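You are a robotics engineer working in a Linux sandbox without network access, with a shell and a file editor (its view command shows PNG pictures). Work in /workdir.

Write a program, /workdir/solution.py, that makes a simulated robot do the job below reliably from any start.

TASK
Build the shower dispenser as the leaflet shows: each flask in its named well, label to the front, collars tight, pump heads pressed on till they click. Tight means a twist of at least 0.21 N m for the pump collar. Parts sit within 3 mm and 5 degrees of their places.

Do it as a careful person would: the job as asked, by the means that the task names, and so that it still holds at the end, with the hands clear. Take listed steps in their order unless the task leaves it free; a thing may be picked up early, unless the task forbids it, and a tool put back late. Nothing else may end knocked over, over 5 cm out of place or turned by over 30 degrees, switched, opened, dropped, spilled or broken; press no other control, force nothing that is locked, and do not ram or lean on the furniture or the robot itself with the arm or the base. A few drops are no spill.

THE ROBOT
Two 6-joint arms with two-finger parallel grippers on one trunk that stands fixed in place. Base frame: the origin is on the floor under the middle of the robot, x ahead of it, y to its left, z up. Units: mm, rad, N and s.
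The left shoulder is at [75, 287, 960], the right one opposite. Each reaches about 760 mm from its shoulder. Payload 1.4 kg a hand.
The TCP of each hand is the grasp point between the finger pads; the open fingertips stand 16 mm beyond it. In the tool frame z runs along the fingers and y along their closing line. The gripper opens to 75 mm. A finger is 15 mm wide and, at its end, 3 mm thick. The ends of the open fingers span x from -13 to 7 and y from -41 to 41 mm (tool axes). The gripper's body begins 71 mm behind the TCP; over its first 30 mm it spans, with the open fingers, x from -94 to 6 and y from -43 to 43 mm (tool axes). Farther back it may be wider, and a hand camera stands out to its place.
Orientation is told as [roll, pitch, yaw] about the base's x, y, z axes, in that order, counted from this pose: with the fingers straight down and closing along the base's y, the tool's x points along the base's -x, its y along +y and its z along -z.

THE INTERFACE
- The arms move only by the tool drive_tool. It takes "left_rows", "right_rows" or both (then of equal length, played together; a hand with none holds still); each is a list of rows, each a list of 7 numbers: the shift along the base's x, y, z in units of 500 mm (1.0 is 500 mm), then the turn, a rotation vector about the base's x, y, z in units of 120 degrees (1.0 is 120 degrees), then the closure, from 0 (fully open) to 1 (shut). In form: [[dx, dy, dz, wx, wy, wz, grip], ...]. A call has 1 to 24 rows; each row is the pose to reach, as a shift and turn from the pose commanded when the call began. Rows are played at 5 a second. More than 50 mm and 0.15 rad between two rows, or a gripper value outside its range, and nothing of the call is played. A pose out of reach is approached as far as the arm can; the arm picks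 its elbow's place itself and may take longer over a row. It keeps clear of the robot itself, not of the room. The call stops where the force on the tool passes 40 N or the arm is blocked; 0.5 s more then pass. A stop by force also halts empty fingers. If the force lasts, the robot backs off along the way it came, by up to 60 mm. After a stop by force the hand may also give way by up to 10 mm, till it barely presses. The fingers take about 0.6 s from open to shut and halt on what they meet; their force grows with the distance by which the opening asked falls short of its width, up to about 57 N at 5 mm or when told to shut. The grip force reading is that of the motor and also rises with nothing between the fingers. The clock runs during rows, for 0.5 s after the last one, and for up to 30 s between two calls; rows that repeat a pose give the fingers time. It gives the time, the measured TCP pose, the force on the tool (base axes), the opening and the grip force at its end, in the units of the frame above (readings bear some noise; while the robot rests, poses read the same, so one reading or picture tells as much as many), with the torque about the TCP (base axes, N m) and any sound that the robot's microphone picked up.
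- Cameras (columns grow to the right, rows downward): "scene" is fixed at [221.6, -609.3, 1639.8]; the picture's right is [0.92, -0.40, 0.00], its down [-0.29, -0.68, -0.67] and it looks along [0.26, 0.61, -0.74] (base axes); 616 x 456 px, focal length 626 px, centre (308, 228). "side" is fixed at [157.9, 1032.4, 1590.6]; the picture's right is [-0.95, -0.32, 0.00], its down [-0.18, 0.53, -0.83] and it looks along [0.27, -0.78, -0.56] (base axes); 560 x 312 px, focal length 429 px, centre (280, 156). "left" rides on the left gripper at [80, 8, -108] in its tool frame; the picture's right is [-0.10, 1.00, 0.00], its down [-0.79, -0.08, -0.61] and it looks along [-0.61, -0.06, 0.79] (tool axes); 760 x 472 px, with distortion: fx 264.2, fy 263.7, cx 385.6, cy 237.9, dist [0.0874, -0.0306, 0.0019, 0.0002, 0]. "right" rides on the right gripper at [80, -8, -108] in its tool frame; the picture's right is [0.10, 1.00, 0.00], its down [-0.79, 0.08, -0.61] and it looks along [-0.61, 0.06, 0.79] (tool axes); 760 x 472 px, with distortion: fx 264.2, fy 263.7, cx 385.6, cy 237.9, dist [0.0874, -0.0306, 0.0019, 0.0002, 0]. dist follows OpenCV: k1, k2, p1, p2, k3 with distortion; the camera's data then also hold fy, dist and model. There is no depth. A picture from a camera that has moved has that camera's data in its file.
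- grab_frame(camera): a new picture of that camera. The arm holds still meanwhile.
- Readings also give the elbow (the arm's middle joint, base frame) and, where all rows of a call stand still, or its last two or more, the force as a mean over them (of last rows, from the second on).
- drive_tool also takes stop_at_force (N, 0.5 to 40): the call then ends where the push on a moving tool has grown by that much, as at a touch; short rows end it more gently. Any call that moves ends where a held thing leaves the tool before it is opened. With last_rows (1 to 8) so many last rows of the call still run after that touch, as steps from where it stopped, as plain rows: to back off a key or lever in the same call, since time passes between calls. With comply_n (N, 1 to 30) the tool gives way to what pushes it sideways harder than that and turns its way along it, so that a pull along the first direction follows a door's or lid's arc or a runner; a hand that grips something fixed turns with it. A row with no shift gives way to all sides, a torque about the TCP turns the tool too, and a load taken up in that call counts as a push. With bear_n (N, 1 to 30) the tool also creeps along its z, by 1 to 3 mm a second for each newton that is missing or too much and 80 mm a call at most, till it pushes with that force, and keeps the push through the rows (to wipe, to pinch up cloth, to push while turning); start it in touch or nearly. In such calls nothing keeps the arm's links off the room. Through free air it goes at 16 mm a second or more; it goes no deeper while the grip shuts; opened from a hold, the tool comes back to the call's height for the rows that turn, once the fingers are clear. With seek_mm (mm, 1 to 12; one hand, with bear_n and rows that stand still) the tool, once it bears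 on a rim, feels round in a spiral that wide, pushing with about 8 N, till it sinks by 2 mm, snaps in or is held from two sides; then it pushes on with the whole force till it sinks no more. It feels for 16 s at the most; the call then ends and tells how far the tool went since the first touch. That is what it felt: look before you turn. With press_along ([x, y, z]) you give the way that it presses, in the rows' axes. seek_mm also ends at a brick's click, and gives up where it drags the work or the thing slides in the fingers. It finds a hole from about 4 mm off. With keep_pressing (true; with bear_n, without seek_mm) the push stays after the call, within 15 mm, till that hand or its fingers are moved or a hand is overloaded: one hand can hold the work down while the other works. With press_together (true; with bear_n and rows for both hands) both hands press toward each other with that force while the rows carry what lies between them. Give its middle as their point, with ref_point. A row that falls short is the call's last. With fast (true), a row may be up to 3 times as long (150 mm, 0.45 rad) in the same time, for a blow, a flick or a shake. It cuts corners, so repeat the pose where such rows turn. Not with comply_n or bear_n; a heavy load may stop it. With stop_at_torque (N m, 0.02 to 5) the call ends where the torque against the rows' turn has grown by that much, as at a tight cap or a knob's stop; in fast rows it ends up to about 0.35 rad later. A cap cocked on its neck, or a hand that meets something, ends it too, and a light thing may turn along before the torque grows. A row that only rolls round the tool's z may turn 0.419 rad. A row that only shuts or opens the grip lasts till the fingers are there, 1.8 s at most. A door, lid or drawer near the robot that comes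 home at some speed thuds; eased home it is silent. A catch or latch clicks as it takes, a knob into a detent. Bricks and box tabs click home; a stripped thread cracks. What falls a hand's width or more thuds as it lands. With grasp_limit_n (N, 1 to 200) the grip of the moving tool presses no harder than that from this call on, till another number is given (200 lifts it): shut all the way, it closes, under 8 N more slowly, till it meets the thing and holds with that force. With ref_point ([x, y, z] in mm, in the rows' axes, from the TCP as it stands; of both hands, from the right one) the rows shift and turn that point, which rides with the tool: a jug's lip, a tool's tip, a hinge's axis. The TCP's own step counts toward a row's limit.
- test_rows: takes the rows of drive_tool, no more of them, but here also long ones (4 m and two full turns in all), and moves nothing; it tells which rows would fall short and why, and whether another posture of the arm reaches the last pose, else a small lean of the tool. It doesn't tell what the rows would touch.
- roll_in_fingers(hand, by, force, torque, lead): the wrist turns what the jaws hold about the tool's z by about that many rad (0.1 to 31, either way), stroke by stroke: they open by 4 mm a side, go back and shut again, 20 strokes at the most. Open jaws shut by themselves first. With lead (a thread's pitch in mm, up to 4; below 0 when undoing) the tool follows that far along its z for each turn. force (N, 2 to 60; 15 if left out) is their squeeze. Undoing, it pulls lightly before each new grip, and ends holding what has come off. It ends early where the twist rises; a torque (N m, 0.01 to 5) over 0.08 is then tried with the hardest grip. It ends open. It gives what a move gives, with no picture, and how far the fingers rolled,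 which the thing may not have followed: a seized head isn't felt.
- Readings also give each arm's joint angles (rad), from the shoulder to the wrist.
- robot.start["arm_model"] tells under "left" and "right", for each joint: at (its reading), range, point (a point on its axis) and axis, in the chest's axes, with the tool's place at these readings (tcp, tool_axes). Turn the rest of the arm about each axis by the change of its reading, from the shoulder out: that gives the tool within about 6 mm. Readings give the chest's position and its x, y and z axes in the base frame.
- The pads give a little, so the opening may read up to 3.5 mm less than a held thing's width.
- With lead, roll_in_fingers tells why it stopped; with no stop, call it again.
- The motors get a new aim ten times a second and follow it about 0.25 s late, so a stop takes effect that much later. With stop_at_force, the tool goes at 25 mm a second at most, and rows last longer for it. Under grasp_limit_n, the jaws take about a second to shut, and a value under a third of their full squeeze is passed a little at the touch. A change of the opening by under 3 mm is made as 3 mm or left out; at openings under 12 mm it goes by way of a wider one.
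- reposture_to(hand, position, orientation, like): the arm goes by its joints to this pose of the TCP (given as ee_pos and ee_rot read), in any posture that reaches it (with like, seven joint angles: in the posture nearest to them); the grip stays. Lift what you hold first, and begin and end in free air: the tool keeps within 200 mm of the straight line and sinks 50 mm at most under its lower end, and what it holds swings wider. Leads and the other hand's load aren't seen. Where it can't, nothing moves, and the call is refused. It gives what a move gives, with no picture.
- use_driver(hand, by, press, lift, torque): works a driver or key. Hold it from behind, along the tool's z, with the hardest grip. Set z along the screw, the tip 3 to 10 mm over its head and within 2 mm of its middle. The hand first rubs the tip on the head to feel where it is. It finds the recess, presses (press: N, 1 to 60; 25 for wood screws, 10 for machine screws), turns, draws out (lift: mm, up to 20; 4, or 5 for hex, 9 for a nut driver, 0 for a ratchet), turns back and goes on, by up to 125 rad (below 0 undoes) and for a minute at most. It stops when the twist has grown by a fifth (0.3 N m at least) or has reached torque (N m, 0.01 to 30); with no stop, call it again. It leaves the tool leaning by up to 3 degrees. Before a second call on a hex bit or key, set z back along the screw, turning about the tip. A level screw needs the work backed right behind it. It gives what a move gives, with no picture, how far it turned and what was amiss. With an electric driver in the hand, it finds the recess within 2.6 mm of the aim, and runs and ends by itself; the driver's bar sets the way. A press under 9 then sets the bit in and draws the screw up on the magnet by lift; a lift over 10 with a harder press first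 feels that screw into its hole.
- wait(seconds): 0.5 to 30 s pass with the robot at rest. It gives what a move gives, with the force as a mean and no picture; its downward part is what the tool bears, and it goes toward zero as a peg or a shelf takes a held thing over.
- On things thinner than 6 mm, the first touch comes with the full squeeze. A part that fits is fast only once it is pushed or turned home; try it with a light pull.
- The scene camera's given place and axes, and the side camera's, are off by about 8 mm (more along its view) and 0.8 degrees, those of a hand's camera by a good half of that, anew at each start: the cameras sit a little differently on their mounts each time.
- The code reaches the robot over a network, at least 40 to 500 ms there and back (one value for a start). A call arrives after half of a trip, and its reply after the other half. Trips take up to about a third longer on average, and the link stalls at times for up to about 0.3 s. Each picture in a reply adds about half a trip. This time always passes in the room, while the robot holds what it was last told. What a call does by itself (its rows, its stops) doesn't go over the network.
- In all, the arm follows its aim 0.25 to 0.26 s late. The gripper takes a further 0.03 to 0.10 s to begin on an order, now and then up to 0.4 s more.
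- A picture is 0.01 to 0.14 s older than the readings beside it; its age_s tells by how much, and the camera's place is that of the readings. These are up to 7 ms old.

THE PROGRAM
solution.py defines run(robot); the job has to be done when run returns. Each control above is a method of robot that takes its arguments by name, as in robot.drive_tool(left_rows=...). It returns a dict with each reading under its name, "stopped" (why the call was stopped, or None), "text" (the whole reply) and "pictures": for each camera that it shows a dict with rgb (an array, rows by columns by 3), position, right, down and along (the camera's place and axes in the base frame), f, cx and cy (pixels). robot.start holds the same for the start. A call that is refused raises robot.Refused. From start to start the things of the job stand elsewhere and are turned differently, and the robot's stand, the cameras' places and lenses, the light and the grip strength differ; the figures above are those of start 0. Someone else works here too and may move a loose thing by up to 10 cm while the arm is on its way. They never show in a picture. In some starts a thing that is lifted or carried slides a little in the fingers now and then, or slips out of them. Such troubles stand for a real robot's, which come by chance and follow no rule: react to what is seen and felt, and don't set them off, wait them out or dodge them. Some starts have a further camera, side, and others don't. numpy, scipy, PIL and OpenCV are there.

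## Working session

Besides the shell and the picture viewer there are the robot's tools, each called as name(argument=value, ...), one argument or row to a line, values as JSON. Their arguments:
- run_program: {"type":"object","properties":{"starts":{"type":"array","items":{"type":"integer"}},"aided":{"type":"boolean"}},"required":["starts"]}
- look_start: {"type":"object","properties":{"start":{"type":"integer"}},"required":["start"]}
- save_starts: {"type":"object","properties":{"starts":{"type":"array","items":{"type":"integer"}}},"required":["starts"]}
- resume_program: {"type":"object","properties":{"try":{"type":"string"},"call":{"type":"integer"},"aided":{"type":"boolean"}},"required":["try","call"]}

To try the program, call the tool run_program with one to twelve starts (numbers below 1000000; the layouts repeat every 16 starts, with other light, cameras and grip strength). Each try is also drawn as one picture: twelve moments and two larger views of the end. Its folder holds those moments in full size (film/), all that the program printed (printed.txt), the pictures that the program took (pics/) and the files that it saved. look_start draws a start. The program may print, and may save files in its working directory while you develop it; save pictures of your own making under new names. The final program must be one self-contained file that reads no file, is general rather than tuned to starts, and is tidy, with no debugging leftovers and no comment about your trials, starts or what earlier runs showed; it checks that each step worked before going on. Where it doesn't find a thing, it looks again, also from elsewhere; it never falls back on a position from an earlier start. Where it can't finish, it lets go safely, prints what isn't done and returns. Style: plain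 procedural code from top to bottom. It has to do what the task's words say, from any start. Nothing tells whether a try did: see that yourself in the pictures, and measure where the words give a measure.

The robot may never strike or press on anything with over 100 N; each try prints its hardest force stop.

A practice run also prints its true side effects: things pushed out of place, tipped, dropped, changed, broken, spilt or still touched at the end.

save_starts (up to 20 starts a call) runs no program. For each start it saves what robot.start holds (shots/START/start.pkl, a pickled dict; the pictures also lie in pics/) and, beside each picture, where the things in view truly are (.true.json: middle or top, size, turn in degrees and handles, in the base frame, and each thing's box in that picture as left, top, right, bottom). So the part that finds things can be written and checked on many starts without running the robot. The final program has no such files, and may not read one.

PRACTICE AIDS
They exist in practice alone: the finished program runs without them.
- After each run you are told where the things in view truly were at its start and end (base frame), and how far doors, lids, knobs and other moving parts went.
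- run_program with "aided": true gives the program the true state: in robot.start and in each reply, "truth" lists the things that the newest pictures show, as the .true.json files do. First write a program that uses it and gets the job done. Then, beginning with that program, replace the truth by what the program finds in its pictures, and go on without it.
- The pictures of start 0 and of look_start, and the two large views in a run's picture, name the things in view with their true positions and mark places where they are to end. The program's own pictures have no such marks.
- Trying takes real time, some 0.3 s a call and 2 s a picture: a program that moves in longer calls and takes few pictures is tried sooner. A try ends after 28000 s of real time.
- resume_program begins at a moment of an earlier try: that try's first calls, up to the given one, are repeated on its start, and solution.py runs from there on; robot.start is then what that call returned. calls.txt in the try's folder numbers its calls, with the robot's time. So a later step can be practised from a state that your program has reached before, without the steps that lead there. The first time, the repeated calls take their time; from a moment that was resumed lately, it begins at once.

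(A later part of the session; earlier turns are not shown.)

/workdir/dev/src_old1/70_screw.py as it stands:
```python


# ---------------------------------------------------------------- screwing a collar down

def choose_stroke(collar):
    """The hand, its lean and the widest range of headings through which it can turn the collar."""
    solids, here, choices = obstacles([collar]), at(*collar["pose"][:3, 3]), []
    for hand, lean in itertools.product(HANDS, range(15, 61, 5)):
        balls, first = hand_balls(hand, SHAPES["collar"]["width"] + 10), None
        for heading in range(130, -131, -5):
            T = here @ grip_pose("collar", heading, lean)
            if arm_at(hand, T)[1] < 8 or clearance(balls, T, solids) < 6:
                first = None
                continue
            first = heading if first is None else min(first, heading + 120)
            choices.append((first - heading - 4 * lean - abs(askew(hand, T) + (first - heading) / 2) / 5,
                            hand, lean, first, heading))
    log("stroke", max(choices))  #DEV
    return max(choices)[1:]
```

```bash
cd /workdir/dev; cat src/40_move.py src/50_find.py
```

```text
# ---------------------------------------------------------------- moving the hands
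# To keep clear of things, a hand, its arm and what it holds are covered with balls: rows of
# (centre, radius).

class Trouble(Exception):
    """A step that did not work out and may be tried again."""


def balls_along(a, b, radius, count):
    return np.column_stack([np.linspace(a, b, count), np.full(count, radius)])


def moved_balls(T, balls):
    return np.column_stack([apply(T, balls[:, :3]), balls[:, 3]])


def finger_balls():
    balls = []
    for z in np.arange(16, -66, -8):
        far, thick = (np.interp(-z, -FINGER_SECTIONS[:, 0], FINGER_SECTIONS[:, k]) for k in (1, 2))
        balls += [balls_along((far, y, z), (FINGER_NEAR_X, y, z), 0, int(3 - far / 9)) for y in (0, thick)]
    return np.vstack(balls)


def skin_balls(kind):
    edges = np.vstack([one["edges"] for one in SHAPES[kind]["pieces"]])
    points = np.linspace(edges[:, 0], edges[:, 1], 12).reshape(-1, 3)
    points = points[np.unique((points / 6).round(), axis=0, return_index=True)[1]]
    return np.column_stack([points, np.zeros(len(points))])


FINGER_BALLS = finger_balls()
SKIN_BALLS = {kind: skin_balls(kind) for kind in SHAPES}
PALM_BALLS = np.vstack([balls_along((x, -36, -76), (x, 36, -76), 15, 5) for x in (-6, -25, -44, -63, -82)]
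                       + [balls_along((-44, 0, -115), (-44, 0, -215), 40, 4)])


def hand_balls(hand, width):
    """The balls of a hand at that opening, in the tool frame."""
    camera = apply(S["mounts"][hand], (0, 0, -14))
    finger = FINGER_BALLS + [0, width / 2, 0, 0]
    return np.vstack([finger, finger * [1, -1, 1, 1], PALM_BALLS, [[*camera, 19]],
                      balls_along(camera, (-20, 0, -122), 8, 7)])


def arm_at(hand, T):
    """Coarse balls of the whole arm with its tool at T, and the room left to the arm's limits."""
    points, _, room = posture(hand, pose_to_read(hand, T, 1))
    points = apply(inv(board_pose(S["errors"])), points)
    links = [balls_along(points[k], points[k + 1], 48, 6) for k in (1, 2, 3)]
    tool = np.array([(-5, -25, -5, 25), (-5, 25, -5, 25), (-40, -20, -65, 56), (-40, 20, -65, 56),
                     (-44, 0, -150, 50), (85, 0, -118, 25), (35, 0, -118, 20)], float)
    return np.vstack(links + [moved_balls(T, tool)]), room


def between_balls(a, b):
    return (norm(a[:, None, :3] - b[:, :3], axis=2) - a[:, 3:] - b[:, 3]).min()


def boxed(pieces, T):
    corners = [apply(T, one["points"]) for one in pieces]
    return [(planes, points.min(0), points.max(0)) for planes, points in zip(placed(pieces, T), corners)]


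def obstacles(ignore=()):
    """The solids of the parts that stand about, each with its bounding box."""
    return [solid for part in parts_but([*ignore, *S["held"].values()])
            for solid in boxed(SHAPES[part["kind"]]["pieces"], part["pose"])]


def gap(balls, solids, least=25.0):
    """The distance between balls and solids, if it is less than least."""
    lows, highs = balls[:, :3] - balls[:, 3:], balls[:, :3] + balls[:, 3:]
    lowest, highest = lows.min(0), highs.max(0)
    for planes, low, high in solids:
        if (highest > low - least).all() and (lowest < high + least).all():
            near = balls[((highs > low - least) & (lows < high + least)).all(1)]
            least = ((near[:, :3] @ planes[:, :3].T + planes[:, 3]).max(1) - near[:, 3]).min(initial=least)
    return least


GROUND = boxed(GROUND_PIECES, np.eye(4))


def clearance(balls, T, solids):
    balls = moved_balls(T, balls)
    return gap(balls, solids) if gap(balls, GROUND) > 2.5 else -1.0


def plan_way(hand, goal):
    """Poses on a way to the goal that is in reach and clear of the parts and the other arm, or None."""
    start, balls, solids = tool_pose(hand), hand_balls(hand, opening(hand)), obstacles()
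    other, part = arm_at(OTHER[hand], tool_pose(OTHER[hand]))[0], S["held"][hand]
    if part:
        balls = np.vstack([balls, moved_balls(part["pose"], SKIN_BALLS[part["kind"]])])

    def margins(T):
        arm, room = arm_at(hand, T)
        return np.array([gap(moved_balls(T, balls), solids + GROUND), between_balls(arm, other), room])

    at_start, at_goal = margins(start), margins(goal)
    if (at_goal < [0, 15, 0]).any():
        return None

    def free(T):
        near_ends = np.minimum(at_start + 0.1 * apart(T, start)[0], at_goal + 0.1 * apart(T, goal)[0]) - 4
        return (margins(T) > np.minimum([16, 25, 3], near_ends)).all()

    def detour(T, back, height):
        shift = back * unit((foot_of(hand) - T[:3, 3]) * [1, 1, 0])
        return at(*shift[:2], max(0, height - T[2, 3])) @ T

    def leg(A, B):
        # A wide turn has to pass through the middle of the wrist's range.
        roll, ends = askew(hand, B) - askew(hand, A), [A, B]
        if abs(roll) > 120:
            ends.insert(1, frame(turn([0, 0, roll / 2]) @ A[:3, :3], (A[:3, 3] + B[:3, 3]) / 2))
        poses = [T for pair in zip(ends, ends[1:]) for T in between(*pair, 15, 5)]
        return ends[1:] if all(free(T) for T in poses[1::3] + poses[::3] + poses[2::3]) else None

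    if leg(start, goal):
        return leg(start, goal)
    options = list(itertools.product((0, 40, 80, 130), (0, 130, 180, 230, 280)))
    firsts = [T for option in options for T in [detour(start, *option)] if leg(start, T)]
    lasts = [T for option in options for T in [detour(goal, *option)] if leg(T, goal)]
    for A, B in sorted(itertools.product(firsts, lasts),
                       key=lambda via: apart(start, via[0])[0] + apart(*via)[0] + apart(via[1], goal)[0]):
        if leg(A, B):
            return [A, A, *leg(A, B), B, goal]
    return None


def command(hand, aims, **options):
    """Sends the motors through aims in the base frame."""
    for first in range(0, len(aims), 24):
        start, batch = S["aim"][hand], aims[first:first + 24]
        rows = [np.r_[(aim[:3, 3] - start[:3, 3]) / 500, turn_vector(aim[:3, :3] @ start[:3, :3].T) / 120,
                      S["closure"][hand]].tolist() for aim in batch]
        S["reading"] = S["robot"].drive_tool(**{hand + "_rows": rows}, **options)
        S["aim"][hand] = batch[-1]
        S["heard"] += S["reading"]["text"]
        if S["reading"]["stopped"] or "out of reach" in S["reading"]["text"]:
            S["aim"][hand] = read_pose(hand)
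            raise Trouble(f"the {hand} hand stopped short ({S['reading']['stopped'] or 'out of reach'})")


def drive(hand, poses, step=35.0):
    """Moves the tool through poses; the motors' aim keeps the lead that it has over the tool."""
    lead, aims = inv(read_pose(hand)) @ S["aim"][hand], [S["aim"][hand]]
    for T in poses:
        aims += between(aims[-1], pose_to_read(hand, T) @ lead, step)
    command(hand, aims[1:])


def bear(hand, poses, force=(0, 0, 0), step=8.0, **options):
    """Moves the tool through poses while it pushes on what it touches with a force."""
    aims = [S["aim"][hand]]
    for T in poses:
        aims += between(aims[-1], aim_for_force(hand, pose_to_read(hand, T), force), step)
    command(hand, aims[1:], **options)


def settle(hand, goal, within=1.0):
    """Moves straight to the goal and corrects until the tool is that near to it (mm and degrees)."""
    for _ in range(5):
        if max(apart(tool_pose(hand), goal)) < within:
            return
        drive(hand, [goal], 12)
    if max(apart(tool_pose(hand), goal)) > within + 3:
        raise Trouble(f"the {hand} hand does not get to its place")


def travel(hand, goal, may_park=True):
    """Takes the tool through free air to the goal; the other arm makes way if it has to."""
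    if max(apart(tool_pose(hand), goal)) < 5:
        return
    poses = plan_way(hand, goal)
    if poses is None and may_park:
        park(OTHER[hand])
        poses = plan_way(hand, goal)
    if poses is None:
        raise Trouble(f"no free way for the {hand} hand")
    drive(hand, poses)


def park(hand):
    travel(hand, inv(board_pose(S["errors"])) @ hand_pose((320, 340 * HANDS[hand], 990), -20 * HANDS[hand], 30), False)


def set_jaws(hand, width, force=200):
    S["closure"][hand] = float(np.clip(1 - width / 75, 0, 1))
    command(hand, [S["aim"][hand]], grasp_limit_n=force)


def felt(hand):
    """Force and torque on the tool, in the board's axes."""
    R = board_pose(S["errors"])[:3, :3]
    return np.r_[S["reading"][hand + "_wrist_force"] @ R, S["reading"][hand + "_ft_torque"] @ R]


def watch(hand, point, bearing, elevation, distance, other_poses=()):
    """Aims a hand's camera at a point from about that side, clear of the other hand's coming poses."""
    balls, solids, other = hand_balls(hand, 75), obstacles(), OTHER[hand]
    other_arm = np.vstack([arm_at(other, T)[0] for T in [tool_pose(other), *other_poses]])
    options = itertools.product(range(-90, 91, 15), (-10, 0, 12, 24), (0, 40, 80, 140), (-36, -18, 0, 18, 36))
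    for swing, rise, farther, aside in sorted(options, key=lambda option: norm(np.divide(option, (20, 15, 45, 30)))):
        way = turn([0, 0, bearing + swing]) @ turn([0, elevation + rise, 0])[:, 0]
        eye = point - (distance + farther) * way
        T = hand_pose(eye, bearing + swing + aside, 70 - elevation - rise) @ at(*-S["mounts"][hand][:3, 3])
        arm, room = arm_at(hand, T)
        if room < 12 or between_balls(arm, other_arm) < 40 or gap(moved_balls(T, balls), solids + GROUND) < 24:
            continue
        if crossed(np.array([point - 45 * way]), eye, [solid[0] for solid in solids])[0]:
            continue
        log("watch", hand, point, bearing + swing, elevation + rise, distance + farther, aside)  #DEV
        travel(hand, T)
        if opening(hand) < 70:
            set_jaws(hand, 75)
        return
    park(hand)


# ---------------------------------------------------------------- finding the parts

SUPPLY = {"left": {"kinds": ("flask",), "middle": (-20, 250, 60), "bearing": 0, "distance": 330},
          "right": {"kinds": ("stem", "head", "collar"), "middle": (-10, -275, 30), "bearing": 10, "distance": 300}}
YAWS = {"flask": range(0, 90, 15), "collar": [0], "head": range(0, 360, 30)}
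# Logarithms of red and of blue over green.
TINTS = {"shampoo": (0.35, -1.3), "conditioner": (0.05, -0.1), "shower gel": (-0.55, -0.3)}
NAME_HEIGHT = 60.5


def of_kind(kind):
    return [part for part in S["parts"] if part["kind"] == kind]


def loose(kind):
    return [part for part in parts_but(S["held"].values()) if part["kind"] == kind and "well" not in part]


def built(name, kind):
    """The part of that kind that has been set into the named well, or None."""
    return next((part for part in of_kind(kind) if part.get("well") == name), None)


def ground_at(x, y):
    return 0.0 if (np.abs([x, y]) < BOARD_HALF).all() else TABLE_Z


def standing(shift, yaw):
    """The spread of a part that stands upright on a known level."""
    return [shift, shift, 0.1, 0.1, 0.1, yaw]


def in_fingers(part, slide):
    """The spread of a held part, which may slide and swing between the pads."""
    P = part["pose"]
    motions = np.diag([slide, 0.7, slide, 0.7, 1.5 * slide, 0.7])
    rows = [to_six(inv(P) @ from_six(0.01 * motion) @ P) * 100 for motion in motions]
    return np.array(rows + [[0, 0, 0, 0, 0, 4 if part["kind"] == "head" else 0]])


def fixed_views():
    return [view for camera in S["mounts"] if camera not in HANDS for view in [look(camera)] if view["located"]]


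def face_rows(view, flask, face, heights):
    """The mean colours of level strips on a flask's face, and the pixels per mm there; 0 if it is hidden."""
    T = pose_of(flask) @ at(0, 0, 0, 90 * face)
    points = apply(T, [[(-24.6, y, z) for y in range(-12, 13)] for z in heights])
    pixels = project(view, points)
    facing = unit(view["pose"][:3, 3] - points.mean((0, 1))) @ T[:3, :3] @ FRONT
    if facing < 0.2 or not in_sight(view, points[::3, ::6].reshape(-1, 3), [flask]).all():
        return None, 0.0
    along, upward = unit(pixels[0, -1] - pixels[0, 0]), pixels[-1, 12] - pixels[0, 12]
    return sample(view, pixels).mean(1), abs(along[0] * upward[1] - along[1] * upward[0]) / np.ptp(heights)


def read_label(flask, views):
    """Weighs up which face bears the line with the name, and makes that the flask's front."""
    for view, face in itertools.product(views, range(4)):
        colours, scale = face_rows(view, flask, face, NAME_HEIGHT + np.arange(-7.5, 7.6, 0.5))
        if scale > 0.25:
            light = np.log(ndimage.gaussian_filter1d(colours.sum(1), 1.5) + 10)
            ink = (np.minimum(light[:-22], light[22:]) - light[11:-11]).max()
            expected = 0.16 * min(scale, 0.8) ** 2
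            flask["ink"][face] += min(scale, 1.2) ** 3 * np.clip(ink / expected - 0.5, -0.5, 1.0)
            log("  ink", flask.get("name"), view["camera"], view.get("n"), face, scale, round(float(ink), 3), round(float(expected), 3))  #DEV
    front = flask["ink"].argmax()
    flask["ink"], flask["pose"] = np.roll(flask["ink"], -front), flask["pose"] @ at(0, 0, 0, 90 * front)


def front_known(part):
    return part["kind"] != "flask" or part["ink"][0] > 0.08


def name_by_colour(flask, views):
    """The name, among those not given yet, that suits the colour of a flask's body; None if that is hidden."""
    rows = [face_rows(view, flask, face, np.arange(z, z + 7)) for view in views for face in range(4) for z in (15, 32)]
    colours = [colours for colours, scale in rows if scale]
    if not colours:
        return None
    red, green, blue = np.log(np.vstack(colours) + 5).T
    tint = np.median([red - green, blue - green], axis=1)
    log("  tint", tint)  #DEV
    names = [name for name in TINTS if all(other.get("name") != name for other in of_kind("flask"))]
    return min(names, key=lambda name: norm((tint - TINTS[name]) * [1, 0.6]))


def refit(part, views, spread, least=0.3):
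    """Corrects a part's pose from the views. Tells whether it is there."""
    T, match = fit_part(part["kind"], pose_of(part), views, spread, [part])
    if match >= least:
        set_pose(part, T)
        if part["kind"] == "flask":
            read_label(part, views)
    return match >= least


def has_room(kind, T, least, ignore=()):
    return gap(moved_balls(T, SKIN_BALLS[kind]), obstacles(ignore)) > least


def search(kind, views, centre, reach):
    """Adds the parts of a kind that stand within reach of a place and aren't known yet."""
    line = np.arange(25 - reach, reach, 50)
    poses = [at(x, y, ground_at(x, y), yaw) for x in centre[0] + line for y in centre[1] + line for yaw in YAWS[kind]]
    tried, fits = [], []
    for score, T in scan(kind, views, poses, 27, 3, 4):
        if len(tried) < 14 and all(apart(T, other)[0] > 10 for other in tried) and has_room(kind, T, -5):
            tried.append(T)
            DEV["quiet"] = True  #DEV
            T, match = fit_part(kind, at(*T[:2, 3], ground_at(*T[:2, 3]), yaw_of(T)), views, standing(4, 15))
            DEV["quiet"] = False  #DEV
            fits.append((T, (score + match) / 2))
    log("search", kind, [(*T[:2, 3].round(1).tolist(), round(float(yaw_of(T))), round(float(m), 2)) for T, m in sorted(fits, key=lambda r: -r[1])[:5]])  #DEV
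    for T, match in sorted(fits, key=lambda result: -result[1]):
        if match > 0.36 and len(of_kind(kind)) < 3 and has_room(kind, T, -3):
            S["parts"].append({"kind": kind, "pose": T})


def search_rack(views):
    refit(S["rack"], views, [2, 0.1, 0.1, 0.1, 0.1, 0.1])
    for x in RACK_HOLES:
        stem = {"kind": "stem", "pose": S["rack"]["pose"] @ at(x, 0, RACK_FLOOR)}
        if len(of_kind("stem")) < 3 and has_room("stem", stem["pose"], 0, [S["rack"]]):
            if refit(stem, views, standing(1, 0.1)):
                S["parts"].append(stem)


def take_stock(hand):
    """Makes sure where the loose parts on a hand's side are, looking from several places if need be."""
    supply = SUPPLY[hand]
    for swing, elevation, reach in ((0, 42, 150), (-40, 40, 200), (40, 40, 200), (0, 65, 250)):
        watch(hand, np.array(supply["middle"]), supply["bearing"] + swing, elevation, supply["distance"])
        views = [look(hand), *fixed_views()]
        for kind in supply["kinds"]:
            S["parts"] = parts_but([part for part in loose(kind) if not refit(part, views, standing(1.5, 2), 0.33)])
        for kind in supply["kinds"]:
            if kind == "stem":
                search_rack(views)
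            elif len(of_kind(kind)) < 3:
                search(kind, views, supply["middle"], reach)
        for flask in [flask for flask in of_kind("flask") if "name" not in flask]:
            flask.update(name=name_by_colour(flask, views), ink=np.zeros(4))
            read_label(flask, views)
            if flask["name"] is None:
                S["parts"] = parts_but([flask])
        log("STOCK", [(p.get("name", p["kind"]), *p["pose"][:2, 3].round().tolist(), round(yaw_of(p["pose"])), p.get("ink", "")) for kind in supply["kinds"] for p in loose(kind)])  #DEV
        missing = [kind for kind in supply["kinds"] if len(of_kind(kind)) < 3]
        if not missing:
            return
    raise Trouble(f"a {missing[0]} is nowhere to be seen")
```

```bash
cd /workdir/dev; cat src/60_handle.py
```

```text
# ---------------------------------------------------------------- picking up and setting in

# tips: how far beyond the part's axis and how high the fingertips' lowest corners lie;
# approach: the last, straight way along the fingers; seat: the height at which the part comes to
# rest when it is set in; stages: the heights above that at which it is checked on its way down.
HANDLING = {
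    "flask": {"hand": "left", "tips": (10, 60), "approach": 70, "squeeze": 35, "headings": range(0, 360, 90),
              "seat": WELL_FLOOR, "stages": (37, 22, 0)},
    "stem": {"hand": "right", "tips": (2, 101), "approach": 50, "squeeze": 25, "headings": range(-90, 91, 15),
             "seat": WELL_FLOOR + FLASK_TOP - STEM_FLANGE, "stages": (100, 80, 30, 12, 0)},
    "collar": {"hand": "right", "tips": (3, 5), "approach": 50, "squeeze": 30, "headings": range(-90, 91, 15),
               "seat": THREAD_START, "stages": (44, 24, 11, 0)},
    "head": {"hand": "right", "tips": (3, 10), "approach": 50, "squeeze": 200,
             "headings": [side + aside for side in (0, 180) for aside in (0, -15, 15, -30, 30)],
             "seat": 154.0, "stages": (9, 0)},
}
ROUND = ("stem", "collar")
HOVER = 7.0
LIFT = 50.0
FREE_SPOTS = {"left": [(-60, 250), (-60, 195), (-60, 305), (10, 200), (10, 300)],
              "right": [(-60, -270), (0, -270), (50, -270)]}


def seat_of(name, kind):
    """The pose in which a part comes to rest in the named well or on what stands in it."""
    flask = built(name, "flask")
    if flask is None:
        return at(WELL_X, WELL_Y[name], HANDLING[kind]["seat"])
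    neck = apply(flask["pose"], (0, 0, FLASK_TOP))[:2] - [WELL_X, WELL_Y[name]]
    return at(*[WELL_X, WELL_Y[name]] + np.clip(neck, -1, 1), HANDLING[kind]["seat"], yaw_of(flask["pose"]) / 2)


def grip_pose(kind, heading, lean):
    """The tool's pose in the frame of the part that it grips."""
    beyond, height = HANDLING[kind]["tips"]
    return at(0, 0, 0, heading) @ hand_pose((beyond, 0, height), 0, lean) @ at(-FINGER_NEAR_X, 0, -16)


def ease(hand, kind, T, lift, spare, solids):
    """How comfortably the hand, open by spare mm more than the part, comes to T and lifts from there."""
    approach = HANDLING[kind]["approach"]
    poses = [raised(T, lift), T, T @ at(0, 0, -approach), T @ at(0, 0, -approach / 2)]
    room = 99.0
    for pose in poses[:3]:
        room = min(room, posture(hand, pose_to_read(hand, pose, 1))[2])
        if room < 5:
            return -np.inf
    balls = hand_balls(hand, SHAPES[kind]["width"] + spare)
    clear = min(clearance(balls, pose, solids) for pose in poses)
    return min(room, 40) / 4 + min(clear, 12) - abs(askew(hand, T)) / 30 if clear > 2.5 else -np.inf


def choose_grip(hand, part, seat):
    """The best grip by which to move a part to a seat: its ease, and the tool's poses at both ends."""
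    kind, solids = part["kind"], obstacles([part])
    handling, best = HANDLING[kind], (-np.inf, None, None)
    here = at(*part["pose"][:3, 3], 0 if kind in ROUND else yaw_of(part["pose"]))
    for lean in range(20, 71, 5):
        grips = [grip_pose(kind, heading, lean) for heading in handling["headings"]]
        taking = np.array([ease(hand, kind, here @ grip, LIFT, 18, solids) for grip in grips])
        leaving = np.array([ease(hand, kind, seat @ grip, handling["stages"][0] + HOVER, 12, solids) for grip in grips])
        i, j = (taking.argmax(), leaving.argmax()) if kind in ROUND else [(taking + leaving).argmax()] * 2
        if taking[i] + leaving[j] - lean / 10 > best[0]:
            best = taking[i] + leaving[j] - lean / 10, here @ grips[i], seat @ grips[j]
    return best


def draw_back(hand, kind):
    bear(hand, [tool_pose(hand) @ at(0, 0, -HANDLING[kind]["approach"])], step=12)


def take_hold(hand, part, tool):
    """Brings the tool to that pose at a part, following the part by sight, and grips it."""
    kind = part["kind"]
    grip, width = inv(part["pose"]) @ tool, SHAPES[kind]["width"]
    back = at(0, 0, -HANDLING[kind]["approach"])
    log("TAKE", part.get("name", kind), hand, round(yaw_of(tool)), round(180 - tilt_of(tool)))  #DEV
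    travel(hand, tool @ back)
    set_jaws(hand, width + 18)
    if not refit(part, [look(hand)], standing(0.5 if kind == "stem" else 3, 0.1 if kind in ROUND else 4)):
        raise Trouble(f"the {kind} is no longer at its place")
    settle(hand, part["pose"] @ grip @ back, 5)
    settle(hand, part["pose"] @ grip @ at(0, 0, -8), 2.5)
    if refit(part, [look(hand)], standing(0.5 if kind == "stem" else 2, 0.1 if kind in ROUND else 3)):
        settle(hand, part["pose"] @ grip, 1.3)
        set_jaws(hand, 0, HANDLING[kind]["squeeze"])
        if -4 < opening(hand) - width < 2:
            return
        set_jaws(hand, width + 18)
    draw_back(hand, kind)
    raise Trouble(f"the {kind} is not between the fingers")


def pick_up(hand, part, seat, take, leave):
    take_hold(hand, part, take)
    if part["kind"] in ROUND:
        part["pose"] = at(*part["pose"][:3, 3], yaw_of(take) - yaw_of(leave) + yaw_of(seat))
    S["held"][hand] = part
    set_pose(part, part["pose"])
    bear(hand, [raised(tool_pose(hand), LIFT)])


def check_held(hand, cameras, slide=3):
    """Finds out how the held part sits in the fingers."""
    part, views = S["held"][hand], [look(camera) for camera in cameras]
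    if opening(hand) < 3:
        raise Trouble(f"the {part['kind']} slipped out of the fingers")
    if not refit(part, views, in_fingers(part, slide)) and not refit(part, views, in_fingers(part, 9), 0.25):
        raise Trouble(f"the {part['kind']} can't be made out in the fingers")


def lower(hand, seat, heights):
    """Lowers the held part onto its seat in stages. Gives the height that is left where it comes to rest."""
    part = S["held"][hand]
    for height in heights:
        drive(hand, [raised(seat, height) @ inv(part["pose"])], 6)
        if pose_of(part)[2, 3] > seat[2, 3] + height + 3.5:
            break
    bear(hand, [tool_pose(hand)], -2 * UP)
    return pose_of(part)[2, 3] - seat[2, 3]


def let_go(hand):
    part = S["held"][hand]
    bear(hand, [tool_pose(hand)])
    part["pose"], S["held"][hand] = pose_of(part), None
    set_jaws(hand, SHAPES[part["kind"]]["width"] + 12)
    draw_back(hand, part["kind"])


def stand_down(hand, spot):
    """Stands the held part on the board."""
    part = S["held"][hand]
    travel(hand, raised(spot, LIFT) @ inv(part["pose"]))
    check_held(hand, [hand])
    settle(hand, raised(spot, LIFT - HOVER) @ inv(part["pose"]), 1.5)
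    lower(hand, spot, [8, -1])
    let_go(hand)
    if not refit(part, [look(hand)], [3, 3, 2, 1, 1, 4]):
        raise Trouble(f"the {part['kind']} does not stand where it was put")


def put_away(hand):
    """Stands the held part in a free place, or a stem in the rack."""
    part = S["held"][hand]
    kind, solids = part["kind"], obstacles()
    if kind == "stem":
        places = [S["rack"]["pose"] @ at(x, 0, RACK_FLOOR) for x in RACK_HOLES]
    else:
        places = [at(x, y) for x, y in FREE_SPOTS[hand]]
    spots = [T @ at(0, 0, 0, yaw) for T in places for yaw in range(0, 360, 30)]
    spots = [T for T in spots if has_room(kind, T, 10, [S["rack"]])]
    if not spots:
        raise Trouble(f"there is no room to put the {kind} down")
    stand_down(hand, max(spots, key=lambda T: ease(hand, kind, T @ inv(part["pose"]), LIFT, 12, solids)))


def turn_round(hand, part):
    """Stands a part with its front nearer to the robot, or in a freer place. Tells whether that could be done."""
    kind, yaw = part["kind"], yaw_of(part["pose"])
    for share in (1.0, 0.75, 0.5, 0.25):
        for x, y in FREE_SPOTS[hand]:
            spot = at(x, y, 0, yaw * (1 - share))
            if not has_room(kind, spot, 20, [part]):
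                continue
            score, take, leave = choose_grip(hand, part, spot)
            if score > 0:
                log("TURN", kind, yaw, share, x, y, score)  #DEV
                pick_up(hand, part, spot, take, leave)
                stand_down(hand, spot)
                return True
    return False


def fetch(hand, kind):
    """Picks up a loose part in a grip by which it can be set in, and notes the well that it is bound for."""
    names = [name for name in sorted(WELL_Y, key=lambda name: HANDS[hand] * WELL_Y[name]) if not built(name, kind)]
    S["bound for"] = None
    for _ in range(5):
        for name in names if kind == "flask" else names[:1]:
            seat = seat_of(name, kind)
            options = [(*choose_grip(hand, part, seat), part) for part in loose(kind)
                       if part.get("name", name) == name and front_known(part)]
            score, take, leave, part = max(options, key=lambda option: option[0], default=(0, None, None, None))
            log("grip", name, kind, score)  #DEV
            if score > 0:
                S["bound for"] = name
                pick_up(hand, part, seat, take, leave)
                return
        if not any(turn_round(hand, part) for part in sorted(loose(kind), key=lambda part: part["pose"][0, 3])):
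            break
    raise Trouble(f"no {kind} can be gripped so that it goes in")


def set_in(hand, name):
    """Carries the held part over its well, lines it up by sight from two sides and lowers it till it rests."""
    part, other = S["held"][hand], OTHER[hand]
    kind, stages = part["kind"], HANDLING[part["kind"]]["stages"]
    seat = seat_of(name, kind)

    def tool_at(height):
        return raised(seat, height) @ inv(part["pose"])

    watch(other, seat[:3, 3] + UP * (stages[0] + (0 if kind == "collar" else 15)),
          yaw_of(tool_at(0)) + 80 * HANDS[hand], 25, 220,
          [tool_at(0), tool_at(stages[0] + HOVER), tool_at(0) @ at(0, 0, -HANDLING[kind]["approach"])])
    travel(hand, tool_at(stages[0] + HOVER))
    for _ in range(3):
        check_held(hand, [hand, other])
        if max(apart(tool_pose(hand), tool_at(stages[0] + HOVER))) < 5:
            break
        travel(hand, tool_at(stages[0] + HOVER))
    for nudge in ((0, 0), (0, 0), (-1.5, 0), (1.5, 0), (0, -1.5), (0, 1.5)):
        seat = at(*nudge) @ seat_of(name, kind)
        settle(hand, tool_at(stages[0]), 1.3)
        left = lower(hand, seat, stages[1:])
        if left > 2.5 or kind == "head":
            check_held(hand, [hand, other])
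            left = pose_of(part)[2, 3] - seat[2, 3]
        log("LEFT", left, [t for t in true_parts(kind) if abs(t[0][1] - seat[1, 3]) < 40])  #DEV
        # A collar that rests on the stem's step drops over it as soon as it is free.
        if left < (8 if kind == "collar" else 3):
            return
        stages = [height for height in stages if height > left][-1:] or stages[:1]
        stages += [height for height in HANDLING[kind]["stages"] if height < stages[0]]
    drive(hand, [tool_at(HANDLING[kind]["stages"][0] + HOVER)], 8)
    raise Trouble(f"the {kind} does not go in")


def sits_at(part, seat):
    """Looks with both hands whether a part that has been let go sits in its place."""
    kind = part["kind"]
    if not refit(part, [look("left"), look("right")], [1, 1, 3, 1, 1, 0.1 if kind in ROUND else 2], 0.25):
        return False
    deviation = inv(seat) @ part["pose"]
    log("SITS", kind, to_six(deviation), [t for t in true_parts(kind) if abs(t[0][1] - seat[1, 3]) < 40])  #DEV
    return (norm(deviation[:2, 3]) < 5 and deviation[2, 3] < {"collar": 8, "stem": 3}.get(kind, 1.5)
            and tilt_of(deviation) < 5 and (kind in ROUND or abs(yaw_of(deviation)) < 4) and front_known(part))
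```

```bash
cd /workdir/dev; cat src/70_screw.py src/90_run.py; cat build.py ed.py
```

```text
# ---------------------------------------------------------------- screwing down and pressing on

TIGHT = 0.3  # N m, with a margin over what is asked
HEAD_HOME = 146.0


def choose_stroke(collar):
    """The hand, its lean and the widest range of headings through which it can turn the collar."""
    solids, here, choices = obstacles([collar]), at(*collar["pose"][:3, 3]), []
    for hand, lean in itertools.product(HANDS, range(15, 61, 5)):
        balls, first = hand_balls(hand, SHAPES["collar"]["width"] + 10), None
        for heading in range(130, -131, -5):
            T = here @ grip_pose("collar", heading, lean)
            if arm_at(hand, T)[1] < 13 or clearance(balls, raised(T, THREAD_END - here[2, 3]), solids) < 6:
                first = None
                continue
            first = heading if first is None else min(first, heading + 120)
            choices.append((first - heading - 4 * lean - abs(askew(hand, T) + (first - heading) / 2) / 5,
                            hand, lean, first, heading))
    if not choices:
        raise Trouble("no hand can get at the collar")
    log("stroke", max(choices))  #DEV
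    return max(choices)[1:]


def screw_down(name):
    """Turns a collar down stroke by stroke, following the thread, till the twist stops the hand."""
    collar, width = built(name, "collar"), SHAPES["collar"]["width"]
    hand, lean, first, last = choose_stroke(collar)
    squeeze = 25

    def tool_at(heading, sink=0.0):
        return at(WELL_X, WELL_Y[name], collar["pose"][2, 3] - sink) @ grip_pose("collar", heading, lean)

    def arc(start, end):
        return np.linspace(start, end, int(abs(end - start) / 6.7) + 2)[1:]

    def swing_to(end):
        bear(hand, [tool_at(heading) for heading in arc(yaw_of(tool_pose(hand)), end)], step=30)

    ahead = np.clip(-askew(hand, tool_at(0)), last, first)
    outside = at(*turn([0, 0, ahead]) @ [-45, 0, 25]) @ tool_at(ahead)
    park(OTHER[hand])
    travel(hand, outside)
    set_jaws(hand, width + 10)
    look(hand)
    settle(hand, tool_at(ahead), 2.5)
    look(hand)
    for _ in range(30):
        swing_to(first)
        refit(collar, [look(hand)], [0.5, 0.5, 2, 0.1, 0.1, 0.1])
        height = collar["pose"][2, 3]
        log("STROKE", height, squeeze, [t for word in ("collar", "flask") for t in true_parts(word) if abs(t[0][1] - WELL_Y[name]) < 40])  #DEV
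        settle(hand, tool_at(first), 1.6)
        set_jaws(hand, 0, squeeze)
        try:
            bear(hand, [tool_at(heading, (first - heading) / 360 * THREAD_PITCH) for heading in arc(first, last)],
                 -1.5 * UP, 30, stop_at_torque=TIGHT)
        except Trouble:
            log("STOP", S["reading"]["stopped"], felt(hand))  #DEV
            collar["fast"] = height < THREAD_END + 2.5
        turned = first - yaw_of(tool_pose(hand))
        collar["pose"] = raised(collar["pose"], -turned / 360 * THREAD_PITCH)
        set_jaws(hand, width + 10)
        if collar.get("fast"):
            S["aim"][hand] = read_pose(hand)
            break
        if height < THREAD_END + 0.5:
            squeeze = min(squeeze + 8, 50)
    swing_to(ahead)
    bear(hand, [outside], step=12)
    if not collar.get("fast"):
        raise Trouble("the collar does not get tight")


def press_home(hand, seat):
    """Presses the held head straight down, harder and harder, till it clicks."""
    goal, extra = seat @ inv(S["held"][hand]["pose"]), np.zeros(3)
    S["heard"] = ""
    for force in (8, 15, 21, 26, 29, 31):
        bear(hand, [goal] * 4, extra - force * UP)
        log("PRESS", force, extra, [t for t in true_parts("head") if abs(t[0][1] - seat[1, 3]) < 40])  #DEV
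        if "click" in S["heard"]:
            break
        extra += np.clip(0.6 * (felt(hand)[:3] - force * UP), -3, 3)
    bear(hand, [goal], -2 * UP, 12)


# ---------------------------------------------------------------- the job

def get_ready(robot):
    """Finds the board and calibrates the cameras from the first pictures."""
    holder, rack = {"kind": "holder", "pose": np.eye(4)}, {"kind": "rack", "pose": at(*RACK_PLACE)}
    S.update(robot=robot, reading=robot.start, holder=holder, rack=rack, parts=[holder, rack], heard="",
             held=dict.fromkeys(HANDS), closure=dict.fromkeys(HANDS, 0.0), random=np.random.default_rng(0))
    S["aim"] = {hand: read_pose(hand) for hand in HANDS}
    start_calibration()
    views = {camera: new_view(camera, picture) for camera, picture in robot.start["pictures"].items()}
    find_board(views["scene"])
    for hand in HANDS:
        find_fingers(views[hand])
    for camera in views:
        if camera != "scene":
            locate(views[camera])


def fit_one(kind):
    """Sets one more part of a kind into the dispenser."""
    hand = HANDLING[kind]["hand"]
    if not S["held"][hand]:
        fetch(hand, kind)
    part, name = S["held"][hand], S["bound for"]
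    set_in(hand, name)
    seat = seat_of(name, kind)
    if kind == "head":
        seat = raised(seat, HEAD_HOME - seat[2, 3])
        press_home(hand, seat)
    let_go(hand)
    if not sits_at(part, seat):
        raise Trouble(f"the {name} {kind} does not sit right")
    part["well"] = name


def steps_left():
    """What is still to do, in the leaflet's order: (words, function, argument)."""
    steps = []
    for kind in HANDLING:
        steps += [(f"fit the {name} {kind}", fit_one, kind) for name in WELL_Y if not built(name, kind)]
        if kind == "collar":
            steps += [(f"tighten the {name} collar", screw_down, name) for name in WELL_Y
                      if not (built(name, kind) or {}).get("fast")]
    return steps


def recover(failures):
    """After a step has failed: frees the hands and finds out again where the loose parts are."""
    for hand in HANDS:
        part = S["held"][hand]
        if part and opening(hand) < 3:
            S["parts"], S["held"][hand] = parts_but([part]), None
            set_jaws(hand, 75)
        elif part and (S["bound for"] is None or failures > 1 and part["kind"] != "stem"):
            put_away(hand)
    if not any(S["held"].values()):
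        take_stock("left" if any(not built(name, "flask") for name in WELL_Y) else "right")


def build():
    failures = 0
    while steps_left():
        checkpoint(steps_left()[0][0])  #DEV
        try:
            if failures:
                recover(failures)
            _, step, argument = steps_left()[0]
            step(argument)
            failures = 0
        except Trouble as trouble:
            log("TROUBLE", trouble)  #DEV
            failures += 1
            if failures == 3:
                raise


def run(robot):
    robot = Spy(robot)  #DEV
    try:
        get_ready(robot)
        for hand in HANDS:
            take_stock(hand)
        build()
    except Trouble as trouble:
        print(f"Stopped, as {trouble}. Not done: " + "; ".join(words for words, _, _ in steps_left()) + ".")
    finally:  #DEV
        robot.save()  #DEV
    for hand in HANDS:
        park(hand)
    checkpoint("end")  #DEV
import glob,sys,os
def build(final=False,extra=None):
    out=''
    for f in sorted(glob.glob('/workdir/dev/src/*.py')):
        if final and 'dev' in os.path.basename(f): continue
        out+=''.join(l for l in open(f) if not(final and l.rstrip().endswith('#DEV')))
    if extra: out+='\n'+open(extra).read()
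    return out
if __name__=='__main__':
    a=sys.argv[1:]
    open('/workdir/solution.py','w').write(build(a==['final'],a[0] if a and a!=['final'] else None))
def sub(f,a,b):
    import glob
    f=glob.glob('/workdir/dev/src/'+f+'*')[0]
    s=open(f).read(); assert s.count(a)==1,(f,a,s.count(a)); open(f,'w').write(s.replace(a,b))
def redef(f,name,new):
    import glob,re
    f=glob.glob('/workdir/dev/src/'+f+'*')[0]
    s=open(f).read(); m=re.search(r'^def %s\(.*?(?=\n\n\n\S|\n\Z)'%name,s,re.S|re.M); assert m,name
    s=s[:m.start()]+new.strip('\n')+s[m.end():]
    open(f,'w').write(re.sub(r'\n{4,}','\n\n\n',s).rstrip('\n')+'\n')
```

```bash
cd /workdir/dev; cat t17.py mock.py lg seg show.py lib.py; ls ../runs; du -sh ../runs; cat ../shots/4/pics/*scene*.true.json | head -c 5000
```

```text
from show import *
DEV['quiet']=True
def tube(a,b,r):
    a,b=np.array(a,float),np.array(b,float); d=unit(b-a); R=turn([0,np.degrees(np.arctan2(d[0],d[2])),0])
    return piece(apply(frame(R,a),np.vstack([ring(r,-.6),ring(r,norm(b-a)+.6)])))
def head(p):
    r0,r1,z1,z2,r2,rs,zs,xa,xb,zb,xc,zc=p
    SHAPES['head']['pieces']=[lathe((r0,0),(r0,17)),lathe((r1,z1),(r1,z2),(r2,29)),tube((-10,0,zs),(xa,0,zs),rs),tube((xa,0,zs),(xb,0,zb),rs),tube((xb,0,zb),(xc,0,zc),rs)]
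data=[]
for run in ['011_start10','011_start14']:
    fits,view=load_run(run); rec=pickle.load(open(f'/workdir/runs/{run}/rec.pkl','rb'))
    b=[t for t in rec[0][2]['truth'] if 'board' in t['name']][0]; B=at(*b['centre'][:2],752,b['yaw']+90)
    for k,f in enumerate(fits):
        if f['kind']=='head' and len(f['views'])<=2 and f['match']>.3:
            tr=[t for t in rec[f['call']][2]['truth'] if 'head' in t['name']]
            t=min(tr,key=lambda t:norm(apply(inv(B),t['centre'])-apply(f['T'],(-11.5,0,14.5))))
            data.append((f,[view(n) for n in f['views']],wrap(t['yaw']-b['yaw']),run[-2:],k))
def ev(show=False):
    tot=0; out=[]
    for f,vs,ty,run,k in data:
        use(f); T=f['T']; sp=np.diag([2,2,2 if T[2,3]>10 else .1,1 if T[2,3]>10 else .1,1 if T[2,3]>10 else .1,6.])**2
        si=[(v,m) for v in vs for m in [seen_marks('head',T,v)] if len(m)>12]
        x,_,w=snap_to_edges(si,T,np.zeros(6),sp,(1.3,.9,.7)); tot+=w.mean(); out.append(round(wrap(yaw_of(T@from_six(x))-ty)))
        if show: f['T']=T@from_six(x)
    if show: print(round(tot/len(data),3),out)
    return tot/len(data)
print([(r,k,len(vs)) for f,vs,ty,r,k in data]); ev(True)
p=np.array([8.7,14,17,27,12,3.3,22.5,-28,-32.5,20.5,-34.5,16.]); head(p); best=ev(True)
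for st in (1,.5,.25):
    for i in range(len(p)):
        for s in (1,-1):
            while True:
                q=p.copy(); q[i]+=s*st*(.4 if i in(0,1,5) else 1); head(q); e=ev()
                if e>best+2e-4: best,p=e,q
                else: break
    head(p); best=ev(True); print(p)
import build,sys,json
open('/tmp/built_m.py','w').write(build.build())
exec(compile(build.build(),'/tmp/built_m.py','exec'))
class Mock:
    Refused=RuntimeError
    def __init__(s,start): s.start=start; s.r={k:v for k,v in start.items() if k!='pictures'}; s.r['clock']=0
    def drive_tool(s,**kw):
        h='left' if 'left_rows' in kw else 'right'; rows=np.array(kw[h+'_rows']); A=S['aim'][h]
        st=np.diff(np.vstack([np.zeros(7),rows]),axis=0); assert (norm(st[:,:3],axis=1)*500<50).all() and (norm(st[:,3:6],axis=1)*120<8.59).all()
        R=turn(rows[-1,3:6]*120)@A[:3,:3]; r=dict(s.r); DEV['calls']+=1
        r[h+'_ee_pos']=A[:3,3]+rows[-1,:3]*500; r[h+'_ee_rot']=Rotation.from_matrix(R@np.diag([-1,1,-1.])).as_euler('xyz')
        r['stopped']=None; r['text']=''; r['clock']+=len(rows)*.2+.9
        S['reading']=r; T=tool_pose(h); w=75*(1-rows[-1,6])
        if w==0:
            p=S['held'][h] or min(S['parts'][2:],key=lambda p:norm(apply(p['pose'],(0,0,HANDLING[p['kind']]['tips'][1]+15))-T[:3,3])); w=SHAPES[p['kind']]['width']-1
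            if 'stop_at_torque' in kw and T[2,3]-grip_pose('collar',0,180-tilt_of(T))[2,3]<109.5: r['stopped']='torque'
        r[h+'_width']=w; s.r=r; return r
def look(c): DEV['pics']+=1; return {'located':True}
def refit(part,*a,**k):
    if not any(part is p for p in S['held'].values()):
        T=part['pose']; z=T[2,3]
        if abs(z)<8 and part['kind']!='stem': part['pose']=at(*T[:2,3],0,yaw_of(T))
    return True
def sits_at(part,seat): part['pose']=seat; return True
def press_home(hand,seat): pass
def checkpoint(n): log('STEP',n)
def take_stock(h): pass
def setup(s,rnd=None):
    d=pickle.load(open(f'/workdir/shots/{s}/start.pkl','rb')); robot=Mock(d); DEV.update(calls=0,pics=0)
    tr={}
    for c in d['pictures']:
        for t in json.load(open(f'/workdir/shots/{s}/pics/000_{c}.true.json'))['things']: tr[t['name'],tuple(t.get('centre',()))]=t
    tr=list(tr.values())
    holder, rack = {"kind": "holder", "pose": np.eye(4)}, {"kind": "rack", "pose": at(*RACK_PLACE)}
    S.clear(); S.update(robot=robot, reading=robot.start, holder=holder, rack=rack, parts=[holder, rack], heard="",held=dict.fromkeys(HANDS), closure=dict.fromkeys(HANDS, 0.0), random=np.random.default_rng(0))
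    S["aim"] = {hand: read_pose(hand) for hand in HANDS}; start_calibration()
    b=[t for t in tr if 'board' in t['name']][0]; S['errors'][:4]=[*b['centre'][:2],752,b['yaw']+90]; B=board_pose(S['errors'])
    if rnd:
        for h in HANDS: S['errors'][S['slots']['offset',h]]=rnd.normal(size=6)*[.8,.8,1.2,2,2,2]
    for t in tr:
        k=t['name'].split()[-1]
        if k in HANDLING:
            T=inv(B)@at(*t['centre'][:2],752+2*(k=='stem'),t['yaw']+90)@at(11.5*(k=='head'),0); p={'kind':k,'pose':T}
            if k=='flask': p.update(name=t['name'][:-6],ink=np.array([1.,0,0,0]))
            S['parts'].append(p)
    if rnd:
        for p in S['parts'][2:]:
            if p['kind']!='stem' and rnd.random()<.3:
                T=at(*rnd.uniform(-30,30,2))@p['pose']@at(0,0,0,rnd.uniform(-180,180))
                if has_room(p['kind'],T,8,[p]) and (abs(T[:2,3])<BOARD_HALF-15).all(): p['pose']=T
    return robot
if __name__=='__main__':
    for a in sys.argv[1:]:
        s=int(a); DEV['log']=open(f'/tmp/mock{s}.txt','w'); t=time.time()
        robot=setup(s%16,np.random.default_rng(s) if s>15 else None)
        try:
            for h in HANDS: watch(h,np.array(SUPPLY[h]['middle']),SUPPLY[h]['bearing'],42,SUPPLY[h]['distance'])
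            build(); res='ok'
            for h in HANDS: park(h)
        except Trouble as e: res='FAIL '+str(e)+' @ '+(steps_left() or [['end']])[0][0]
        L=open(f'/tmp/mock{s}.txt').read()
        print(s,res,len(S['parts']),'calls',DEV['calls'],'pics',DEV['pics'],'sim',round(robot.r['clock']),'cpu',round(time.time()-t),'turns',L.count('TURN'),'troubles',L.count('TROUBLE'),flush=True)
#!/bin/bash
sed -E "s/ +/ /g; s/\[ /[/g; s/ \]/]/g; s/, /,/g; s/\.0([] ,)])/\1/g; s/([0-9])\.([] ,])/\1\2/g; s/\|[0-9]+s\]/]/; s/,?'stopped in row[^']*'//; s/'stops so far: [0-9]+',?//; s/ \[\]//; s/; the commanded pose is now the measured one//g; s/ \((left|right) hand\)//g; s/the torque grew by the amount asked/TORQUE/; s/the held thing left the tool/LEFT-TOOL/; s/stopped in row /@/; s/np.float64//g; s/ az / /; s/ ln / /; s/ at / /"
#!/bin/bash
# seg RUN_START from to [grep -v pattern]
awk -F'[][|]' -v a=$2 -v b=$3 '$2>=a && $2<=b' /workdir/runs/$1/log.txt | grep -vE "${4:- cal | ink }" | /workdir/dev/lg
from lib import *
import glob
def load_run(run):
    run=glob.glob('/workdir/runs/'+run)[0]
    fits,views=pickle.load(open(run+'/fits.pkl','rb'))
    def view(n):
        rgb=cv2.imread(run+'/p/%03d.webp'%n)[:,:,::-1].copy()
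        return {**new_view(views[n]['camera'],{'rgb':rgb}),**views[n]}
    return fits,view
def use(f): S.update(parts=f['others'],held={'left':None,'right':None},random=np.random.default_rng(0))
def crop(v,kind,T,size=370,draw=True,pad=12):
    uv=marks_in_picture(v,T,seen_marks(kind,T,v))[0]
    al=project(v,apply(T,np.vstack([p['points'] for p in SHAPES[kind]['pieces']])))
    al=np.clip(al,0,v['rgb'].shape[1::-1])
    c=(al.min(0)+al.max(0))/2; h=int((al.max(0)-al.min(0)).max()/2+pad)
    x0,y0=np.maximum((c-h).astype(int),0)
    o=overlay(v,uv if draw else uv[:0],size/(2*h),(x0,y0,x0+2*h,y0+2*h))
    return o[::-1,::-1].copy() if v['camera'] in HANDS else o
if __name__=='__main__':
    ims=[]; pad=int(os.environ.get('PAD',12))
    for a in sys.argv[1:]:
        run,ks=a.split(':'); fits,view=load_run(run)
        for k in ks.split(','):
            f=fits[int(k)]; use(f)
            for n in f['views']:
                o=crop(view(n),f['kind'],f['T'],pad=pad); cv2.putText(o,'%s #%s p%d %.2f'%(run,k,n,f['match']),(3,14),0,.5,(0,255,255)); ims.append(o)
    mont(ims,'/workdir/v/a.png',min(4,len(ims)))
import build,sys
from mont import mont
open('/tmp/built.py','w').write(build.build())
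exec(compile(build.build(),'/tmp/built.py','exec'))
DEV['log']=sys.stdout
class Fake: pass
def init(start):
    r=Fake(); r.start=start
    S.clear(); S.update(robot=r,reading=start,parts=[],held={'left':None,'right':None},random=np.random.default_rng(0))
    S['holder']={'kind':'holder','pose':np.eye(4)}; S['rack']={'kind':'rack','pose':at(*RACK_PLACE)}; S['parts']+=[S['holder'],S['rack']]
    start_calibration()
def overlay(view,uv,s=1,box=None):
    im=view['rgb'] if isinstance(view,dict) else view
    x0,y0,x1,y1=box or(0,0,im.shape[1],im.shape[0])
    o=cv2.resize(im[y0:y1,x0:x1],None,fx=s,fy=s,interpolation=cv2.INTER_CUBIC)
    for u in uv-[x0,y0]: cv2.circle(o,(int(((u[0]+.5)*s-.5)*16),int(((u[1]+.5)*s-.5)*16)),18,(255,0,255),-1,cv2.LINE_AA,4)
    return o
002_start2
003_start0
004_start1
004_start6
005_start2
006_start0
006_start12
006_start15
006_start3
006_start6
006_start9
007_start6
007_start7
007_start9
008_start9
009_start9
010_start9
011_start10
011_start13
011_start14
011_start4
999M	../runs
{"time_s": 0.0, "things": [{"name": "shampoo flask", "centre": [477.0, 276.0, 811.0], "size": [49.0, 49.0, 118.0], "yaw": -88.0, "tilt": 0, "foot_top_z": [752.0, 870.0], "box": [295, 307, 325, 359]}, {"name": "pump stem", "centre": [474.0, -114.0, 818.0], "size": [24.0, 24.0, 128.0], "yaw": -88.0, "tilt": 0, "foot_top_z": [754.0, 882.0], "box": [349, 173, 360, 203]}, {"name": "conditioner flask", "centre": [570.0, 333.0, 811.0], "size": [49.0, 49.0, 118.0], "yaw": -88.0, "tilt": 0, "foot_top_z": [752.0, 870.0], "box": [237, 321, 271, 373]}, {"name": "pump stem", "centre": [542.0, -112.0, 818.0], "size": [24.0, 24.0, 128.0], "yaw": -88.0, "tilt": 0, "foot_top_z": [754.0, 882.0], "box": [320, 168, 331, 199]}, {"name": "shower gel flask", "centre": [474.0, 386.0, 811.0],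 "size": [49.0, 49.0, 118.0], "yaw": -88.0, "tilt": 0, "foot_top_z": [752.0, 870.0], "box": [280, 356, 312, 410]}, {"name": "pump stem", "centre": [610.0, -111.0, 818.0], "size": [24.0, 24.0, 128.0], "yaw": -88.0, "tilt": 0, "foot_top_z": [754.0, 882.0], "box": [292, 164, 302, 194]}, {"name": "pump collar", "centre": [476.0, -179.0, 763.0], "size": [33.0, 33.0, 22.0], "yaw": -88.0, "tilt": 0, "foot_top_z": [752.0, 774.0], "box": [350, 186, 365, 200]}, {"name": "pump head", "centre": [492.0, -270.0, 766.0], "size": [28.0, 51.0, 29.0], "yaw": 16.0, "tilt": 0, "foot_top_z": [752.0, 781.0], "box": [353, 159, 365, 177]}, {"name": "pump collar", "centre": [544.0, -177.0, 763.0], "size": [33.0, 33.0, 22.0], "yaw": -88.0, "tilt": 0, "foot_top_z": [752.0, 774.0], "box": [326, 181, 337, 195]}, {"name": "pump head", "centre": [549.0, -242.0, 766.0], "size": [28.0, 51.0, 29.0], "yaw": -88.0, "tilt": 0, "foot_top_z": [752.0, 781.0], "box": [325, 163, 344, 177]}, {"name": "pump collar", "centre": [612.0, -176.0, 763.0], "size": [33.0, 33.0, 22.0], "yaw": -88.0, "tilt": 0, "foot_top_z": [752.0, 774.0], "box": [298, 177, 311, 191]}, {"name": "pump head", "centre": [646.0, -238.0, 766.0], "size": [28.0, 51.0, 29.0], "yaw": 167.0, "tilt": 0, "foot_top_z": [752.0, 781.0], "box": [292, 156, 305, 171]}, {"name": "dispenser holder", "centre": [505.0, 77.0, 772.0], "size": [244.0, 76.0, 40.0], "yaw": -88.0, "tilt": 0, "foot_top_z": [752.0, 792.0], "box": [290, 217, 349, 318]}, {"name": "dispenser kit board", "centre": [547.0, 78.0, 766.0], "size": [720.0, 220.0, 52.0], "yaw": -88.0, "tilt": 0, "foot_top_z": [740.0, 792.0], "box": [199, 161, 377, 429]}]}
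```

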